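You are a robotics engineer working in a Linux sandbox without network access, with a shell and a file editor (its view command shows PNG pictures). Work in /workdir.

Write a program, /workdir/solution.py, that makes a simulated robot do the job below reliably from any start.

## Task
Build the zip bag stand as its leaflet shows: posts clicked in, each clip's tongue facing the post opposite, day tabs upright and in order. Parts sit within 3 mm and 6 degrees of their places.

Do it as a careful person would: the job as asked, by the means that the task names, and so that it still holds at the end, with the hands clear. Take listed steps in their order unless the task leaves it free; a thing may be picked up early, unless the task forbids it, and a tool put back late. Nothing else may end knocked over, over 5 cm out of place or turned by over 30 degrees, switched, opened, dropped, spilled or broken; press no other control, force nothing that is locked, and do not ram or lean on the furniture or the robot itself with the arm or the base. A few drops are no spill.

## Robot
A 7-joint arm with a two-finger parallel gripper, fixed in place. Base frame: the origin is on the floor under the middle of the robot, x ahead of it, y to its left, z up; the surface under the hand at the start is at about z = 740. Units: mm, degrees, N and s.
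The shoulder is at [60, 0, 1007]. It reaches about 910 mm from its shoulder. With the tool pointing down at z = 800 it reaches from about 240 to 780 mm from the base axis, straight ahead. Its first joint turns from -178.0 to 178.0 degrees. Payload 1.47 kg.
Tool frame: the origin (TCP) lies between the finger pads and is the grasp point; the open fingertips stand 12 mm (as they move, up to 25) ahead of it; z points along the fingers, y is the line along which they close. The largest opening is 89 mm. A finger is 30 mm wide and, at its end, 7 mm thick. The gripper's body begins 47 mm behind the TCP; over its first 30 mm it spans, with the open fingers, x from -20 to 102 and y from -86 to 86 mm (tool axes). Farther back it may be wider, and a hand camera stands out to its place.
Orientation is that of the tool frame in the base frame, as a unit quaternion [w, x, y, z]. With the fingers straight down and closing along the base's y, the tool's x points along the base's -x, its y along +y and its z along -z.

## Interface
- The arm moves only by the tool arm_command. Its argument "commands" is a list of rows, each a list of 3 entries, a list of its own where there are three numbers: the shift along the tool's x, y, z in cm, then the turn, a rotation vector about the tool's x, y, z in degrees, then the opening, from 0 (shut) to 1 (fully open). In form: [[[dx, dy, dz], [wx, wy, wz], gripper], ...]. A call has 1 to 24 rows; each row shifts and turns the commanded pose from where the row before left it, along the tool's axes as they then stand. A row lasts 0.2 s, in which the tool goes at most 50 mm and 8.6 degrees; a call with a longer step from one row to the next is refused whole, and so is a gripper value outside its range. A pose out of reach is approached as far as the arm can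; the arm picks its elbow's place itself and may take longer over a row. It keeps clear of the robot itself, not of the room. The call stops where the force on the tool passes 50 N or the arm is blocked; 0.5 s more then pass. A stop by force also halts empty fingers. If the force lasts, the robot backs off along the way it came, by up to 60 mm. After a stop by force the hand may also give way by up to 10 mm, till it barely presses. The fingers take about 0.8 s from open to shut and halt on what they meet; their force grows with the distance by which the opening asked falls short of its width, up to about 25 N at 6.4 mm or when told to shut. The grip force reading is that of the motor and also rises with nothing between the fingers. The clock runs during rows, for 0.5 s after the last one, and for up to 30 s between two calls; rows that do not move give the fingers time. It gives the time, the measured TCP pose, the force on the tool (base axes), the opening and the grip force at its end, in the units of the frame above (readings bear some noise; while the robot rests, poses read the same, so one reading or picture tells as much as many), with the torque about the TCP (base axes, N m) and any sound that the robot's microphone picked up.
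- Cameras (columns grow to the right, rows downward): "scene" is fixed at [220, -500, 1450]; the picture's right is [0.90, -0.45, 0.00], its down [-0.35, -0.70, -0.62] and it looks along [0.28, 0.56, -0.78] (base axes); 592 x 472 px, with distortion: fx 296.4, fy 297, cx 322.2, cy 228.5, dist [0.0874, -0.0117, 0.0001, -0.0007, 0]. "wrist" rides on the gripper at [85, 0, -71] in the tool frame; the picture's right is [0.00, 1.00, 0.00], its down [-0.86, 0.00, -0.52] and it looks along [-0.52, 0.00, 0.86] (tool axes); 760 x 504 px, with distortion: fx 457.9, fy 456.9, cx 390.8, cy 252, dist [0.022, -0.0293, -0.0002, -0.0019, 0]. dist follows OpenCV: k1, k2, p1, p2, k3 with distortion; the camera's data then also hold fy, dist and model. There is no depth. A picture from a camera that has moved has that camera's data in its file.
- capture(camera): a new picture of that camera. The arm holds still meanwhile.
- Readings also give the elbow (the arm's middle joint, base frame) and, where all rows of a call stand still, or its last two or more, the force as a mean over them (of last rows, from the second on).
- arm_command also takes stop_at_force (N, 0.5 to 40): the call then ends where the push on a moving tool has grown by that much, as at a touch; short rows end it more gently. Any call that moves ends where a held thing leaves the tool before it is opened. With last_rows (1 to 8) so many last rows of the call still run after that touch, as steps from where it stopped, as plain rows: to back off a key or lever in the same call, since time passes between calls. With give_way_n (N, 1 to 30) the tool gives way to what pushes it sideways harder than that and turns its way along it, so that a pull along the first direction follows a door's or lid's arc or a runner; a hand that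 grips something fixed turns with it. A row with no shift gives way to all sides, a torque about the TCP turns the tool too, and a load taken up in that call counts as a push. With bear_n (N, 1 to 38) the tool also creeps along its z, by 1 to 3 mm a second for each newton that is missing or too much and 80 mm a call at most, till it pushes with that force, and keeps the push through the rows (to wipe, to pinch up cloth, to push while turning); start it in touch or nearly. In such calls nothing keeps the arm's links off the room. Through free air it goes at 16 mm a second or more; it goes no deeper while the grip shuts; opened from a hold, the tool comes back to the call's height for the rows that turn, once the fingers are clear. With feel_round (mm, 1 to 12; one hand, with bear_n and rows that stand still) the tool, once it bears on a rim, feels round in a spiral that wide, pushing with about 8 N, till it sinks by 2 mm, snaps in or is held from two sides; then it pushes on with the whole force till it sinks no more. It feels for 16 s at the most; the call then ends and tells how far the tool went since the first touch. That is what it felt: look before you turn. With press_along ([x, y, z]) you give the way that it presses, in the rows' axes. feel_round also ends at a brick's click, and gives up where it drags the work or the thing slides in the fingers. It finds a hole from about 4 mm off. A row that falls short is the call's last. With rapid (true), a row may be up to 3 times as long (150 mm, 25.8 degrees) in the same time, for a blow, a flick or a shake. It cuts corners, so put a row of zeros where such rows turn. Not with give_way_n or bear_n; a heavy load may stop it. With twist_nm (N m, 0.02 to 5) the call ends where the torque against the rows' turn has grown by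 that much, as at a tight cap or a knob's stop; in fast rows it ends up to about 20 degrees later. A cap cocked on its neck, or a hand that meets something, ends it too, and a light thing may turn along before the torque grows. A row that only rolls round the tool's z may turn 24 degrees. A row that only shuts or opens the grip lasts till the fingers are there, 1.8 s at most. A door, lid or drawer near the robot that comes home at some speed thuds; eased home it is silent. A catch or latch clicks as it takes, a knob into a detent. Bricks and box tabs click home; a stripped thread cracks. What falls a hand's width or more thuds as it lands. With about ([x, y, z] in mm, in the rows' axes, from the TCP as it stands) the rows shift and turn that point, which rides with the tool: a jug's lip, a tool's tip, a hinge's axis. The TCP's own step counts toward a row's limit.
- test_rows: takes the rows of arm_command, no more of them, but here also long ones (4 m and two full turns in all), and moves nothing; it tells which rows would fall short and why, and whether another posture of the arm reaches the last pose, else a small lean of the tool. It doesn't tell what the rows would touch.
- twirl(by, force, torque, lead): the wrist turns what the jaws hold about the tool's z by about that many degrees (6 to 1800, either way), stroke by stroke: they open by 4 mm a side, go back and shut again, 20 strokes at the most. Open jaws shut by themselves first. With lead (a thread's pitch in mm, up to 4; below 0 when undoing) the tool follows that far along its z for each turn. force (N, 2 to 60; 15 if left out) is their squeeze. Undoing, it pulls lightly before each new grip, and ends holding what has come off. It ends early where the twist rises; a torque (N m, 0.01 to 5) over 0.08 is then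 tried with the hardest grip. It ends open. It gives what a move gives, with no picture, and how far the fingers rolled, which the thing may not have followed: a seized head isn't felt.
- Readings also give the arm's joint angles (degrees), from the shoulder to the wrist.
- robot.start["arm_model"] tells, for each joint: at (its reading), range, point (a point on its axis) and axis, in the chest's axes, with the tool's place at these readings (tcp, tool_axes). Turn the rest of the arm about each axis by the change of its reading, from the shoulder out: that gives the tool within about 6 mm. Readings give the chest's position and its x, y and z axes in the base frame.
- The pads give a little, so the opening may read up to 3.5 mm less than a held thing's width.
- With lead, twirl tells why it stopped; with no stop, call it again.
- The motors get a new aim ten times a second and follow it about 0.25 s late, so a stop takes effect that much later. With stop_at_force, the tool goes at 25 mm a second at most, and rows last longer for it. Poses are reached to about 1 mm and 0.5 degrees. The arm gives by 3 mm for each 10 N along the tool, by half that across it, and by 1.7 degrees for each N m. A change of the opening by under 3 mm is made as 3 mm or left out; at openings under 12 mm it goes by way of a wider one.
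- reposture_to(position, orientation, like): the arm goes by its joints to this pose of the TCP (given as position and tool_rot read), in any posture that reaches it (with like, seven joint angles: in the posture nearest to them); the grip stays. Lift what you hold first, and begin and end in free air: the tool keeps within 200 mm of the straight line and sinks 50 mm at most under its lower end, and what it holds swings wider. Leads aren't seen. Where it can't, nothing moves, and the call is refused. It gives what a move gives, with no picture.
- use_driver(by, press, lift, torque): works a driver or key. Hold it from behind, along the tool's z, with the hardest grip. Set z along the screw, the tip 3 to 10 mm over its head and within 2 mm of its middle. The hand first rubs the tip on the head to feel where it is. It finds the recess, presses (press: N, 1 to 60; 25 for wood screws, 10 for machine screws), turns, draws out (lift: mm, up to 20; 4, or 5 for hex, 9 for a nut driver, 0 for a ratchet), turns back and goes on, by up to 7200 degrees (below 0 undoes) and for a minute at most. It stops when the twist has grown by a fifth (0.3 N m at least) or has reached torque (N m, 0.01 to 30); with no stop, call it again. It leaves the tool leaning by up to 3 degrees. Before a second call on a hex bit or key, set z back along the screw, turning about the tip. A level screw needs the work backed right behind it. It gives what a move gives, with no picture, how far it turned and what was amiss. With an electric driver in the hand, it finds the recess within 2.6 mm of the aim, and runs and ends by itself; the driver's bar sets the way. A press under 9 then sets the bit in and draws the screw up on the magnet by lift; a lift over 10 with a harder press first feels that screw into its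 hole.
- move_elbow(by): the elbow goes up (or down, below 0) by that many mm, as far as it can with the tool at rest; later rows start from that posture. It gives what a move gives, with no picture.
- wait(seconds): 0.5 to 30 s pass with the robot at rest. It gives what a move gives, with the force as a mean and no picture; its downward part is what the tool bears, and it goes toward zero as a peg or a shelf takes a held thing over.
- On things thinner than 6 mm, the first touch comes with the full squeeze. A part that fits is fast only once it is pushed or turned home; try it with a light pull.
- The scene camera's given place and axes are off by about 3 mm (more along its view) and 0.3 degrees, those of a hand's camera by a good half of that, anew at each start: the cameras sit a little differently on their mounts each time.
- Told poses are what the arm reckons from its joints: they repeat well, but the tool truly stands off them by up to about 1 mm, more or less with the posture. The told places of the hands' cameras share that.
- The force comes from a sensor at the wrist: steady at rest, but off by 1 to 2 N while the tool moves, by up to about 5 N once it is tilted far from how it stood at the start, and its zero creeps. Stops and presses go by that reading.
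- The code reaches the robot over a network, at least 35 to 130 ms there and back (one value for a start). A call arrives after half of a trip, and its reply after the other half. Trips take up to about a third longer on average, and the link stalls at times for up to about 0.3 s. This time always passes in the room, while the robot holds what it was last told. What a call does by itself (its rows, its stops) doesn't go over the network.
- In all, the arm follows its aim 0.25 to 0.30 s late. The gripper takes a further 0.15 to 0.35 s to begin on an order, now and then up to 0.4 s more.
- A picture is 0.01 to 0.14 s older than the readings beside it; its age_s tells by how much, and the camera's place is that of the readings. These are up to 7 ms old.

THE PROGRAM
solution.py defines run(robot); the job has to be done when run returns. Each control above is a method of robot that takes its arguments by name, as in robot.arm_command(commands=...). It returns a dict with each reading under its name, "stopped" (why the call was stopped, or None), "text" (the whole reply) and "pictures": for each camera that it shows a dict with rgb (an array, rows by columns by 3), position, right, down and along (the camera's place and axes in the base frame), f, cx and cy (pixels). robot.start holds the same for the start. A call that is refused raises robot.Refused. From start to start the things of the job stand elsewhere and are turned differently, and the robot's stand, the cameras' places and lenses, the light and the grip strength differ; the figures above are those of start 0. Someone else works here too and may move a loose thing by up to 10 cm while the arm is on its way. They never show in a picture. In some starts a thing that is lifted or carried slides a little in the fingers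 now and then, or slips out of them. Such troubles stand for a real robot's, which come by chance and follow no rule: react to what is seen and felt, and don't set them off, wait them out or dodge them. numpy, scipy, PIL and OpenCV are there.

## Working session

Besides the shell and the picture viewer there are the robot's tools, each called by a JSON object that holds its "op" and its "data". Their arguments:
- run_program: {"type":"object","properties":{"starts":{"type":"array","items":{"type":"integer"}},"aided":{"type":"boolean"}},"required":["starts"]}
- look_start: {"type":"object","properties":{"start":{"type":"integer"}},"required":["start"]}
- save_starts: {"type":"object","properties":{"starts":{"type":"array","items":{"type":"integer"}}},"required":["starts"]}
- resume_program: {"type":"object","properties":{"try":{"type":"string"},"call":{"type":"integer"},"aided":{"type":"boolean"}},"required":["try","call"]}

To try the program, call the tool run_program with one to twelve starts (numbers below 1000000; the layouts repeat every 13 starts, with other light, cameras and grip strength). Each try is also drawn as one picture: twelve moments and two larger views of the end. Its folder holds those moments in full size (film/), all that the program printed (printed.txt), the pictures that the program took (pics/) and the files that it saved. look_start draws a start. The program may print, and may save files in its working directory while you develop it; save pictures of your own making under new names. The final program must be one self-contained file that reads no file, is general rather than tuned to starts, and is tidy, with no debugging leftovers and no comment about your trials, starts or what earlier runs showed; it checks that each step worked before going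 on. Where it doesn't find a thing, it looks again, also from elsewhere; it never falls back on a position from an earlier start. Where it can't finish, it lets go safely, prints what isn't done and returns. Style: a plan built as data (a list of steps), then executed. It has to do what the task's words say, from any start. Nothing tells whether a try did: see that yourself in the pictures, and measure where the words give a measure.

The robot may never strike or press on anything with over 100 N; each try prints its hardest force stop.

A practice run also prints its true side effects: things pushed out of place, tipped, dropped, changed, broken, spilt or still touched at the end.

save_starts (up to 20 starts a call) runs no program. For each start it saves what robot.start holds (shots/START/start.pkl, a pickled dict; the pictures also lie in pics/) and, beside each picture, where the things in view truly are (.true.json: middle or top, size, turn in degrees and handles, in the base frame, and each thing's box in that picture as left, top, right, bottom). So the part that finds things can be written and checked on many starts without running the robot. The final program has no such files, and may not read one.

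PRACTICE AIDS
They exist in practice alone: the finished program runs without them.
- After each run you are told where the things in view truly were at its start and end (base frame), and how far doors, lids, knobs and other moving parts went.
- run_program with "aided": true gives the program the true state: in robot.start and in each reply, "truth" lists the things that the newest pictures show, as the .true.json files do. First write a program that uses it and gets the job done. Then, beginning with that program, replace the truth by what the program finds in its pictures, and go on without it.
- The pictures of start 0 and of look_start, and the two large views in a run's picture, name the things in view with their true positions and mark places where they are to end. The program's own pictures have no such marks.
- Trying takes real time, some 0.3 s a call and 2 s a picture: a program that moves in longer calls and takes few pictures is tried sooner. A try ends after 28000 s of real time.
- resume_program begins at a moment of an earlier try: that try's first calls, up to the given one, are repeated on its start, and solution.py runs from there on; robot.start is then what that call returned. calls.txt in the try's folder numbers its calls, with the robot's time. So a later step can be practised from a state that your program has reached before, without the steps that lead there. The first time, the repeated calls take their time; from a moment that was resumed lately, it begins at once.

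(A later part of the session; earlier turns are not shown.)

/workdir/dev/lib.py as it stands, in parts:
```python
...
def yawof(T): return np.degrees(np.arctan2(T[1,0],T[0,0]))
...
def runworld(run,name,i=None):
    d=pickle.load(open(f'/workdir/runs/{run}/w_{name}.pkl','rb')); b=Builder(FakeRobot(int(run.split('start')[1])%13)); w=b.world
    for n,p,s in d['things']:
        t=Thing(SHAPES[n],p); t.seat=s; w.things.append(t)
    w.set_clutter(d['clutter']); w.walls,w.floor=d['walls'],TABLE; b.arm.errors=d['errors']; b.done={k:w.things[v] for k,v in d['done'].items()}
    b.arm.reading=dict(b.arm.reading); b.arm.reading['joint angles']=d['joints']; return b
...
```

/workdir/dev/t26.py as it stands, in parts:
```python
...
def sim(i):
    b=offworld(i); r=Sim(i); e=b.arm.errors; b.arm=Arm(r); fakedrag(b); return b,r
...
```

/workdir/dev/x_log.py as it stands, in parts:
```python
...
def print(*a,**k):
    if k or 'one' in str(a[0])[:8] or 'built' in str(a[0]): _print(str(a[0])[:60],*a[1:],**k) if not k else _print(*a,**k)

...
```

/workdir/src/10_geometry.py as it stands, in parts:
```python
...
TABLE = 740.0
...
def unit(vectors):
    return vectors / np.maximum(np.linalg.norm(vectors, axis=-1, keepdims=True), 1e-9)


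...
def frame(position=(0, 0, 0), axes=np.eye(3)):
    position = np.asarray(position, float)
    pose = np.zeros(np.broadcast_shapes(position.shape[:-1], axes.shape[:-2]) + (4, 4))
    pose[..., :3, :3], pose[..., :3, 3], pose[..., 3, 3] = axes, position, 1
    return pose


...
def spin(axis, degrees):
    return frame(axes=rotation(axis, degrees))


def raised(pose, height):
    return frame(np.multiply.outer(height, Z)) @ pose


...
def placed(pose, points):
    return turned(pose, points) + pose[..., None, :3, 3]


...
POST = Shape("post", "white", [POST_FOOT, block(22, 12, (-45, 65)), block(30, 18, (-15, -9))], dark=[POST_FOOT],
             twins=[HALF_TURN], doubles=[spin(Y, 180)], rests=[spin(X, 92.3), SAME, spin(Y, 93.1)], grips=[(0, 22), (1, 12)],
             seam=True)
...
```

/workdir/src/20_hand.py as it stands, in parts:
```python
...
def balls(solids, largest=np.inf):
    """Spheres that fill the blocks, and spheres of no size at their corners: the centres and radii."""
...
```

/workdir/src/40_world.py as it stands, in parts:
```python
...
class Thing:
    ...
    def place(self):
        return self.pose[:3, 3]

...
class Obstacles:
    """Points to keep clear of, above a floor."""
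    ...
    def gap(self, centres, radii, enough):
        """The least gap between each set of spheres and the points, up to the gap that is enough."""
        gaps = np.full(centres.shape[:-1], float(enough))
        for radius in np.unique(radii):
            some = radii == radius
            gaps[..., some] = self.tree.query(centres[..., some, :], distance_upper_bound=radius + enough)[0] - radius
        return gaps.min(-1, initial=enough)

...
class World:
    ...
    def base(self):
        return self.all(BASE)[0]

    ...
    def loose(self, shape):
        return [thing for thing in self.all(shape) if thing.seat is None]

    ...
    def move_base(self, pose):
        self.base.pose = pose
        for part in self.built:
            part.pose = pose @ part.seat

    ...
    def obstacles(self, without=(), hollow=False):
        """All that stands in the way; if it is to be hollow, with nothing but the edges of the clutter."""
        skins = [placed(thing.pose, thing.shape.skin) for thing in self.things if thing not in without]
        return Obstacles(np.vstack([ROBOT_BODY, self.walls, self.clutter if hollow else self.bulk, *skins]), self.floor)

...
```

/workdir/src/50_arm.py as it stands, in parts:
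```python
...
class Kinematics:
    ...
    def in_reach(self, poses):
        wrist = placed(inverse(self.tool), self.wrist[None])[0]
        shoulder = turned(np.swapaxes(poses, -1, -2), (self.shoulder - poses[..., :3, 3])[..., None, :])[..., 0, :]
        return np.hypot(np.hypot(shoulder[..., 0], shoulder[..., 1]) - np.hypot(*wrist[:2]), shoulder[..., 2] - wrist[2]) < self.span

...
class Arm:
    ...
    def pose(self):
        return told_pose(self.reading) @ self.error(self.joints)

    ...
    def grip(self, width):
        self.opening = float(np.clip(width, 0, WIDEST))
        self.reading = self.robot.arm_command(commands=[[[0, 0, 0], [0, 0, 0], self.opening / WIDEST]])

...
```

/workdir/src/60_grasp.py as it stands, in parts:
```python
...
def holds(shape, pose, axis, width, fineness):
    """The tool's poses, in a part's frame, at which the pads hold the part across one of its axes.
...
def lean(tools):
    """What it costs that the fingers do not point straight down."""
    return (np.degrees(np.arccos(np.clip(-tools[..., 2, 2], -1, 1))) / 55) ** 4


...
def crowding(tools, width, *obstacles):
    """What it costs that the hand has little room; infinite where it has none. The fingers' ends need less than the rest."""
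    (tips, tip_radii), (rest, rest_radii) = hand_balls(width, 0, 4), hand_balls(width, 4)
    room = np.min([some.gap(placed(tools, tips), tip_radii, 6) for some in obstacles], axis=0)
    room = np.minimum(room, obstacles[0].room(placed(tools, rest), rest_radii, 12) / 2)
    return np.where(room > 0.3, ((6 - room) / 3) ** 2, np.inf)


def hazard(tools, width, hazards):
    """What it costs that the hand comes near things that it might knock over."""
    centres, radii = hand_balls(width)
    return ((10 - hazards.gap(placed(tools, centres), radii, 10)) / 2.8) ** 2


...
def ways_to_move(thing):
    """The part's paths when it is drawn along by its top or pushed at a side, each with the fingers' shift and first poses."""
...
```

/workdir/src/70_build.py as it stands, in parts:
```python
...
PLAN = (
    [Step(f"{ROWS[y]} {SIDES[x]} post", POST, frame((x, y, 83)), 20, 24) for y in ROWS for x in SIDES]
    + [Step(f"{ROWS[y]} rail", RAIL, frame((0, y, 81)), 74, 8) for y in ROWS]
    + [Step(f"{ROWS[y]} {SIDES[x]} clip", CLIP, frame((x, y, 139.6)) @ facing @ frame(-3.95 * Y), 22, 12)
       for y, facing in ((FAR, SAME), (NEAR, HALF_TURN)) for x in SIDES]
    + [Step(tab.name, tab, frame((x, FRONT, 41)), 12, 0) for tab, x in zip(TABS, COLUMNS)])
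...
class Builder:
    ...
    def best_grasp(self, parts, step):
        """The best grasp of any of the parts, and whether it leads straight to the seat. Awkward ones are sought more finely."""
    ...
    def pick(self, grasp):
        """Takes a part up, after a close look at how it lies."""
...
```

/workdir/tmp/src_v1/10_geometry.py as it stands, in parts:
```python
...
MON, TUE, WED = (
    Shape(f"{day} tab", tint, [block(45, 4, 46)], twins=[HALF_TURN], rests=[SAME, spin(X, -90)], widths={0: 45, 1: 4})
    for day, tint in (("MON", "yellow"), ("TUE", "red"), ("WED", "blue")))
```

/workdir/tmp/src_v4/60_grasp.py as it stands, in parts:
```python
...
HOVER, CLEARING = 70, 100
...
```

View /workdir/tmp/a.png

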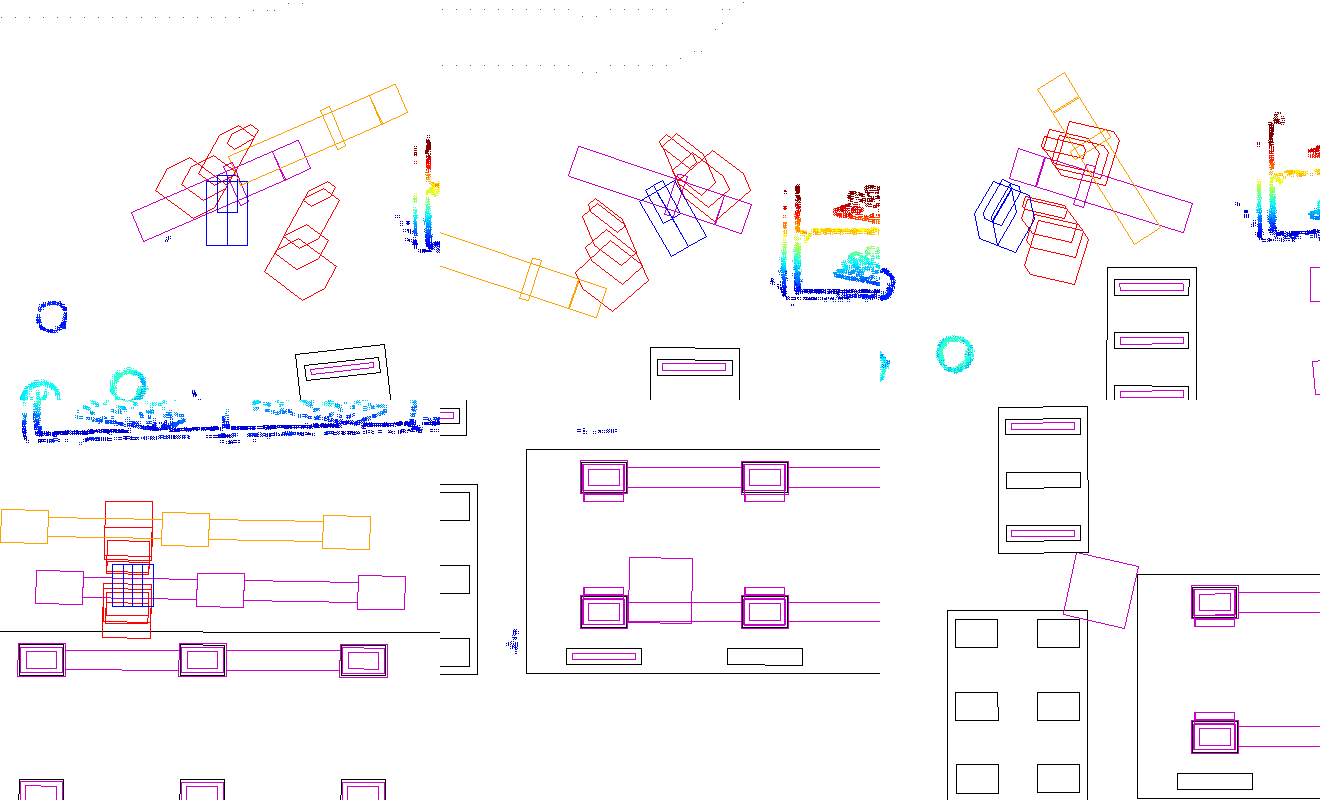

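```bash
cd /workdir/dev; cat > t49.py <<'E'
from t48 import *
b,r=sim(11); w=b.world; K=b.arm.kinematics
P_=w.loose(POST); t=max(P_,key=lambda t:t.place[0])
for x,s in zip([x for x in P_ if x is not t],PLAN): x.seat=s.seat
w.move_base(w.base.pose)
others=w.obstacles([t]); hollow=w.obstacles([t],hollow=True); c,rd=balls(POST.solids,4); grip,_,hc=holds(POST,t.pose,0,22,1)
for path,shift,top,tools in ways_to_move(t):
    if top: continue
    g=hollow.gap(placed(raised(path,3),c),rd,.5); e=path[-1]
    if abs(yawof(e)-yawof(t.pose))<35: continue
    ok=K.in_reach(raised(frame(25*unit(e[:3,3]*[1,1,0]))@e@grip,HOVER)); ok0=K.in_reach(raised(e@grip,HOVER)); p=e@grip[ok]
    print(shift.round(),e[:2,3].round(),round(yawof(e)-yawof(t.pose)),'gap',g.min().round(1),'reach',ok.sum(),ok0.sum(),'cost',(hc[ok]+lean(p)+crowding(raised(p,2),36,others)+hazard(p,36,w.hazards)).min(initial=99).round(1),'tools',len(tools),K.in_reach(raised(frame(shift)@tools,HOVER)).sum(),K.in_reach(raised(tools,HOVER)).sum())
print(K.span)
b=runworld('021_start34','end'); w=b.world; t=w.loose(MON)[0]; others=w.obstacles([t]); own=Obstacles(placed(t.pose,MON.skin),TABLE); print(t.pose.round(2))
for axis,width in MON.grips:
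    if abs(t.pose[2,axis])<.5:
        tools,c,hc=holds(MON,t.pose,axis,width,3); cr=crowding(t.pose@tools,width+6,others,own); print(axis,len(tools),np.isfinite(cr).sum(),np.sort(cr+hc)[:3])
p0=t.pose
for yaw in (0,45,90,135,180,270):
  for flip in (-90,90):
    t.pose=frame((450,-200+300,742))@spin(Z,yaw)@spin(X,flip); g,d=b.best_grasp([t],PLAN[14]); print(yaw,flip,g and (round(g.cost,1),d,g.width,g.opening,g.pick[:3,2].round(2),(g.goal@g.hold)[:3,2].round(2),g.goal[2,2].round(1)))
E
python3 t49.py
```

```text
[-44. -19.  -0.] [854. 210.] 331 gap 0.5 reach 0 0 cost 99.0 tools 252 50 18
[-62. -27.  -0.] [849. 202.] 319 gap 0.5 reach 0 62 cost 99.0 tools 252 64 18
[-44. -19.  -0.] [849. 209.] 329 gap 0.5 reach 0 0 cost 99.0 tools 252 52 20
[-62. -27.  -0.] [842. 201.] 316 gap 0.5 reach 56 95 cost 17.6 tools 252 62 20
[62. 27.  0.] [893. 223.] 43 gap -3.0 reach 54 86 cost 99.0 tools 252 16 62
[-44. -19.  -0.] [842. 208.] 329 gap 0.5 reach 0 0 cost 99.0 tools 252 52 24
[-62. -27.  -0.] [831. 201.] 315 gap 0.5 reach 70 124 cost 3.7 tools 252 62 24
[-44. -19.  -0.] [834. 207.] 333 gap -3.8 reach 0 0 cost 99.0 tools 250 56 22
[-62. -27.  -0.] [820. 200.] 320 gap -3.7 reach 66 124 cost 4.0 tools 250 62 22
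[-62. -27.  -0.] [819. 194.] 36 gap -3.0 reach 131 162 cost 1.0 tools 252 68 28
[-62. -27.  -0.] [828. 202.] 44 gap -3.3 reach 131 162 cost 1.0 tools 252 72 28
[-62. -27.  -0.] [836. 210.] 45 gap -2.8 reach 123 148 cost 1.0 tools 252 72 28
[-62. -27.  -0.] [843. 216.] 41 gap -3.4 reach 104 131 cost 1.5 tools 252 74 32
[62. 27.  0.] [906. 235.] 43 gap 0.5 reach 16 68 cost 99.0 tools 250 20 64
[44. 19.  0.] [901. 230.] 336 gap 0.5 reach 0 0 cost 99.0 tools 252 30 64
[62. 27.  0.] [916. 236.] 324 gap 0.5 reach 0 0 cost 99.0 tools 252 24 64
[62. 27.  0.] [906. 235.] 43 gap 0.5 reach 16 68 cost 99.0 tools 250 20 64
[44. 19.  0.] [901. 230.] 336 gap 0.5 reach 0 0 cost 99.0 tools 252 30 64
[62. 27.  0.] [916. 236.] 324 gap 0.5 reach 0 0 cost 99.0 tools 252 24 64
[44. 19.  0.] [879. 226.] 330 gap 0.5 reach 0 0 cost 99.0 tools 252 32 68
[62. 27.  0.] [886. 234.] 318 gap 0.5 reach 0 0 cost 99.0 tools 252 26 68
[44. 19.  0.] [889. 227.] 328 gap 0.5 reach 0 0 cost 99.0 tools 252 30 68
[62. 27.  0.] [899. 235.] 315 gap 0.5 reach 0 0 cost 99.0 tools 252 26 68
[-62. -27.  -0.] [810. 200.] 334 gap -3.5 reach 0 0 cost 99.0 tools 252 64 24
647.70726259911
[[  0.22  -0.17  -0.96 663.24]
 [  0.97   0.11   0.2   46.02]
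 [  0.07  -0.98   0.19 746.22]
 [  0.     0.     0.     1.  ]]
0 514 0 [inf inf inf]
2 0 0 []
0 -90 (np.float64(10.1), True, 45, np.float64(59.0), array([ 0.  , -0.5 , -0.87]), array([ 0.87,  0.  , -0.5 ]), np.float64(1.0))
0 90 (np.float64(3.7), True, 45, np.float64(59.0), array([ 0.  ,  0.87, -0.5 ]), array([ 0.5 ,  0.  , -0.87]), np.float64(1.0))
45 -90 (np.float64(7.2), True, 45, np.float64(70.23359904597416), array([ 0.75, -0.43, -0.5 ]), array([ 0.5 ,  0.  , -0.87]), np.float64(1.0))
45 90 (np.float64(8.6), False, 45, np.float64(59.0), array([-0.3 ,  0.3 , -0.91]), array([ 0.  ,  0.91, -0.42]), np.float64(1.0))
90 -90 (np.float64(8.6), True, 45, np.float64(59.0), array([ 0.87, -0.  , -0.5 ]), array([ 0.5 ,  0.  , -0.87]), np.float64(1.0))
90 90 (np.float64(8.9), True, 45, np.float64(59.0), array([-0.71,  0.  , -0.71]), array([ 0.71,  0.  , -0.71]), np.float64(1.0))
135 -90 (np.float64(4.5), True, 45, np.float64(59.0), array([ 0.61,  0.61, -0.5 ]), array([ 0.5 ,  0.  , -0.87]), np.float64(1.0))
135 90 (np.float64(7.3), True, 45, np.float64(59.0), array([-0.61, -0.61, -0.5 ]), array([ 0.5 ,  0.  , -0.87]), np.float64(1.0))
180 -90 (np.float64(3.7), True, 45, np.float64(59.0), array([ 0.  ,  0.87, -0.5 ]), array([ 0.5 ,  0.  , -0.87]), np.float64(1.0))
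180 90 (np.float64(10.1), True, 45, np.float64(59.0), array([-0.  , -0.5 , -0.87]), array([ 0.87,  0.  , -0.5 ]), np.float64(1.0))
270 -90 (np.float64(8.9), True, 45, np.float64(59.0), array([-0.71,  0.  , -0.71]), array([ 0.71,  0.  , -0.71]), np.float64(1.0))
270 90 (np.float64(8.6), True, 45, np.float64(59.0), array([ 0.87, -0.  , -0.5 ]), array([ 0.5 ,  0.  , -0.87]), np.float64(1.0))
```

```bash
cd /workdir; wc -l src/*; cat src/10_geometry.py src/20_hand.py
```

```text
   218 src/10_geometry.py
    45 src/20_hand.py
   372 src/30_vision.py
   255 src/40_world.py
   299 src/50_arm.py
   234 src/60_grasp.py
   533 src/70_build.py
  1956 total
"""Builds the zip bag stand as its leaflet shows.

The hand camera surveys the table. The kit's parts are found by fitting their shapes to the
pictures' edges, and all else becomes a cloud of obstacle points. Each step of PLAN is then
done by picking a part, seating it under force guard and checking it in a new picture.
Lengths are in mm, angles in degrees, forces in N, and poses are 4 x 4 matrices.
"""
import functools
import itertools
from collections import Counter, namedtuple

import cv2
import numpy as np
from scipy import ndimage
from scipy.sparse import csgraph
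from scipy.spatial import cKDTree
from scipy.spatial.transform import Rotation

TABLE = 740.0
X, Y, Z = np.eye(3)
SAME = np.eye(4)
inverse = np.linalg.inv


# ---------------------------------------------------------------- geometry

def unit(vectors):
    return vectors / np.maximum(np.linalg.norm(vectors, axis=-1, keepdims=True), 1e-9)


def dot(a, b):
    return (a * b).sum(-1)


def frame(position=(0, 0, 0), axes=np.eye(3)):
    position = np.asarray(position, float)
    pose = np.zeros(np.broadcast_shapes(position.shape[:-1], axes.shape[:-2]) + (4, 4))
    pose[..., :3, :3], pose[..., :3, 3], pose[..., 3, 3] = axes, position, 1
    return pose


def rotation(axis, degrees):
    cross = np.cross(np.eye(3), unit(np.asarray(axis, float))[..., None, :])
    angle = np.radians(degrees)[..., None, None]
    return np.eye(3) + np.sin(angle) * cross + (1 - np.cos(angle)) * (cross @ cross)


def spin(axis, degrees):
    return frame(axes=rotation(axis, degrees))


def raised(pose, height):
    return frame(np.multiply.outer(height, Z)) @ pose


def twist(motion):
    """The pose reached by a shift (first three numbers) and a rotation vector (last three)."""
    return frame(motion[..., :3], rotation(motion[..., 3:], np.linalg.norm(motion[..., 3:], axis=-1)))


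def moved(pose, motion, axes=np.eye(3)):
    """The pose shifted along the given axes and turned about them at its own origin."""
    pivot = frame(pose[:3, 3], axes)
    return pivot @ twist(motion) @ inverse(pivot) @ pose


def turned(pose, vectors):
    return vectors @ np.swapaxes(pose[..., :3, :3], -1, -2)


def placed(pose, points):
    return turned(pose, points) + pose[..., None, :3, 3]


def apart(a, b):
    """The distance and the angle between poses."""
    cosine = ((a[..., :3, :3] * b[..., :3, :3]).sum((-1, -2)) - 1) / 2
    return np.linalg.norm(a[..., :3, 3] - b[..., :3, 3], axis=-1), np.degrees(np.arccos(np.clip(cosine, -1, 1)))


def grid(*axes):
    return np.array(list(itertools.product(*axes)), float)


def spaced(low, high, step):
    """The middles of equal pieces of a span, each about one step long."""
    count = max(1, round((high - low) / step))
    return low + (np.arange(count) + 0.5) * (high - low) / count


# ---------------------------------------------------------------- shapes

FACES = np.array([[0, 1, 3, 2], [4, 6, 7, 5], [0, 4, 5, 1], [2, 3, 7, 6], [0, 2, 6, 4], [1, 5, 7, 3]])
NO_SOLIDS = np.zeros((0, 8, 3))


def block(x, y, z, at=(0, 0, 0), foot=None):
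    """A box's corners. A span is a width or (low, high); foot is its width in x at the bottom."""
    corners = grid(*[(-span / 2, span / 2) if np.isscalar(span) else span for span in (x, y, z)])
    if foot:
        corners[::2, 0] = np.sign(corners[::2, 0]) * foot / 2
    return corners + at


def planes(solids):
    """The outward normals and the offsets of the blocks' faces."""
    faces = solids[:, FACES]
    normals = unit(np.cross(faces[:, :, 2] - faces[:, :, 0], faces[:, :, 3] - faces[:, :, 1]))
    return normals, dot(normals, faces[:, :, 0])


def outside(points, solids):
    """How far points lie outside the nearest block; below zero they are inside."""
    normals, offsets = planes(solids)
    heights = points.reshape(-1, 3) @ normals.reshape(-1, 3).T - offsets.ravel()
    return heights.reshape(points.shape[:-1] + offsets.shape).max(-1).min(-1, initial=1e3)


def hidden(eye, points, solids):
    """Which points the blocks hide from the eye."""
    normals, offsets = planes(solids)
    rate = ((points - eye) @ normals.reshape(-1, 3).T).reshape((len(points),) + offsets.shape) + 1e-9
    along = (offsets - 0.1 - normals @ eye) / rate
    enter, leave = np.where(rate < 0, along, 0).max(-1), np.where(rate > 0, along, 1).min(-1)
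    return (enter < leave).any(-1)


def surface(solids, step):
    """Points spread over the blocks' outer faces, and their normals."""
    points, normals = [], []
    for face, normal in zip(solids[:, FACES].reshape(-1, 4, 3), planes(solids)[0].reshape(-1, 3)):
        u, v = grid(*[np.linspace(0, 1, 2 + int(np.linalg.norm(face[k] - face[0]) / step)) for k in (1, 3)]).T
        points.append(np.stack([(1 - u) * (1 - v), u * (1 - v), u * v, (1 - u) * v], 1) @ face)
        normals.append(np.tile(normal, (len(u), 1)))
    points, normals = np.vstack(points), np.vstack(normals)
    free = outside(points + 0.2 * normals, solids) > 0
    return points[free], normals[free]


class Shape:
    """A thing made of blocks, with its edges and colours as the camera should find them.

    holes are cut out of the solids, and the faces inside the dark blocks are darker than the rest.
    twins are the turns that leave the thing as it is, doubles those that leave it nearly so.
    rests are the turns in which it can lie on a level top; grips are the axes to grip it across, with its widths.
    seam tells that a line shows where the first block joins the others.
    """

    def __init__(self, name, tint, solids, holes=NO_SOLIDS, dark=NO_SOLIDS, twins=(), doubles=(), rests=(), grips=(),
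                 seam=False):
        self.name, self.tint, self.grips, self.seam = name, tint, grips, seam
        self.solids, self.holes, self.dark = np.array(solids), np.array(holes), np.array(dark)
        self.twins, self.doubles = np.array([SAME, *twins]), np.array([SAME, *doubles])
        self.corners = self.solids.reshape(-1, 3)
        self.radius = np.linalg.norm(self.corners, axis=1).max()
        self.rests = [raised(rest, -placed(rest, self.corners)[:, 2].min()) for rest in rests or [SAME]]
        self.skin = surface(self.solids, 3)[0]
        self.trace_edges()
        points, normals = surface(self.solids, max(3, self.radius / 25))
        inner = cKDTree(self.edges).query(points)[0] > 1.9
        self.patches, self.patch_normals = points[inner], normals[inner]
        self.patch_dark = outside(self.patches, np.vstack([self.holes, self.dark])) < 0.1

    def filled(self, points):
        return (outside(points, self.solids) < 0) & (outside(points, self.holes) > 0)

    def trace_edges(self):
        """Samples the outer creases, the rims of holes and the seam."""
        samples = []
        blocks = np.vstack([self.solids, self.holes])
        for index, (corners, normals) in enumerate(zip(blocks, planes(blocks)[0])):
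            for a, b in itertools.combinations(range(6), 2):
                if a // 2 != b // 2:
                    start, end = corners[np.intersect1d(FACES[a], FACES[b])]
                    length = np.linalg.norm(end - start)
                    samples += [(start + s * unit(end - start), unit(end - start), normals[a], normals[b],
                                 np.full(3, index >= len(self.solids)))
                                for s in spaced(0, length, max(3, length / 20, self.radius / 40))]
        points, tangents, first, second, rim = np.array(samples).transpose(1, 0, 2)
        around = points[:, None] + 0.2 * grid((-1, 1), (-1, 1)) @ np.stack([first, second], 1)
        count = self.filled(around).sum(1)
        border = (count == 2) & (outside(around[:, 0], self.solids[:1]) < 0) & self.seam
        keep = (count == 1) | border
        self.edges, self.tangents = points[keep], tangents[keep]
        self.sides, self.marked = np.stack([first, second], 1)[keep], (border | (rim[:, 0] > 0))[keep]


HALF_TURN = spin(Z, 180)
COLUMNS = (-115, 0, 115)
FAR, NEAR, FRONT = 60, -36, -68
SOCKETS, SLOTS = grid(COLUMNS, (FAR, NEAR), [0]), grid(COLUMNS, [FRONT], [0])
RINGS, RACK_SOCKETS, HOLDER_SLOTS = grid(COLUMNS, [0], [0]), grid((-29, 29), (-52, 0, 52), [0]), grid([0], (-38, 0, 38), [0])
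MOUNTS = [block(31.8, 21.8, (18, 38), at) for at in SOCKETS] + [block(53.4, 11.8, (18, 30), at) for at in SLOTS]
POST_FOOT = block(22, 12, (-65, -45))
LETTERING = [block(31, 0.1, (1, 18), (0, y, 0)) for y in (-2.08, 2.08)]
TAB_LEANS = frame(-23 * Z) @ spin(X, np.array([-8, 8])) @ frame(23 * Z)

BASE = Shape("base", "wood", [block(340, 160, (0, 18))] + MOUNTS, dark=MOUNTS, doubles=[HALF_TURN])
RACK = Shape("post rack", "grey", [block(100, 136, (0, 8))] + [block(30, 20, (8, 30), at) for at in RACK_SOCKETS],
             holes=[block(24, 14, (8, 30), at) for at in RACK_SOCKETS], twins=[HALF_TURN])
HOLDER = Shape("tab holder", "grey", [block(64, 104, (0, 6))] + [block(53, 11, (6, 20), at) for at in HOLDER_SLOTS],
               twins=[HALF_TURN])
POST = Shape("post", "white", [POST_FOOT, block(22, 12, (-45, 65)), block(30, 18, (-15, -9))], dark=[POST_FOOT],
             twins=[HALF_TURN], doubles=[spin(Y, 180)], rests=[spin(X, 92.3), SAME, spin(Y, 93.1)], grips=[(0, 22), (1, 12)],
             seam=True)
RAIL = Shape("rail", "grey", [block(33.6, 23.6, 14, at) for at in RINGS] + [block(81.4, 14, 14, (x, 0, 0)) for x in (-57.5, 57.5)],
             holes=[block(24.6, 14.6, 14, at) for at in RINGS], twins=[HALF_TURN, spin(X, 180), spin(Y, 180)],
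             rests=[SAME, spin(X, 90)], grips=[(1, 14), (1, 23.6), (2, 14)])
CLIP = Shape("clip", "green", [block(28.7, 26.6, (9.5, 13.5)), block(28.7, (-5.4, 13.3), (-13.5, 9.5)),
                               block(28, (-13.3, -8.4), (-11.5, 9.5), foot=16.5)],
             holes=[block(23.5, 13.5, (-13.5, 9.5), (0, 3.95, 0))],
             doubles=[frame(axes=axes) for axes in Rotation.create_group("O").as_matrix() if np.trace(axes) < 2.9],
             rests=[SAME, spin(X, 180), spin(X, 90), spin(X, -90), spin(Y, 90), spin(Y, -90)], grips=[(0, 28.7), (1, 26.6), (2, 27)],
             seam=True)
TABS = MON, TUE, WED = [
    Shape(f"{day} tab", tint, [block(45, 4, 46)], dark=LETTERING, twins=[HALF_TURN], doubles=TAB_LEANS,
          rests=[SAME, spin(X, -90)], grips=[(0, 45), (1, 4), (2, 46)])
    for day, tint in (("MON", "yellow"), ("TUE", "red"), ("WED", "blue"))]


# ---------------------------------------------------------------- the hand

WIDEST = 88.8
CAMERA = frame((85, 0, -71), np.array([[0, 1, 0], [-0.8566, 0, -0.5161], [-0.5161, 0, 0.8566]]).T)


def fingertip(width):
    """How far the fingertips stand ahead of the TCP at an opening."""
    return np.sqrt(55 ** 2 - (width / 2 - 9) ** 2) - 30


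def fingers(width):
    """The fingers and their links as blocks in the tool frame."""
    sections = [(30, 0, 7, -8, 0), (30, 0, 14.5, -41, -6.5), (34, 1, 21, -55, -39), (34, 1, 36, -72, -52)]
    return np.array([block(across, sorted(side * (width / 2 + np.array([inner, outer]))), fingertip(width) + np.array([back, front]))
                     for across, inner, outer, back, front in sections for side in (-1, 1)])


def hand(width):
    """The fingers, the gripper's body, its plug, the wrist and the camera with its stalk."""
    body = [block(40, max(102, width + 84), (-100, -47)), block(76, 104, (-153, -77)), block((-66, -34), 50, (-140, -86)),
            block(90, 90, (-295, -150)), block((30, 100), 18, (-118, -80)), placed(CAMERA, block(28, 28, (-28, 0)))]
    return np.vstack([fingers(width), body])


def balls(solids, largest=np.inf):
    """Spheres that fill the blocks, and spheres of no size at their corners: the centres and radii."""
    centres, radii = [solids.reshape(-1, 3)], [np.zeros(8 * len(solids))]
    for corners in solids:
        spans = corners[[4, 2, 1]] - corners[0]
        lengths = np.linalg.norm(spans, axis=1)
        radius = min(lengths.min() / 2, largest)
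        steps = grid(*[np.linspace(radius, length - radius, 1 + int(np.ceil((length - 2.1 * radius) / (1.3 * radius))))
                       for length in lengths])
        centres.append(corners[0] + steps @ unit(spans))
        radii.append(np.full(len(steps), 1.12 * radius))
    return np.vstack(centres), np.concatenate(radii)


@functools.cache
def hand_balls(width, first=0, end=None):
    """The spheres of some of the hand's blocks."""
    return balls(hand(width)[first:end])
```

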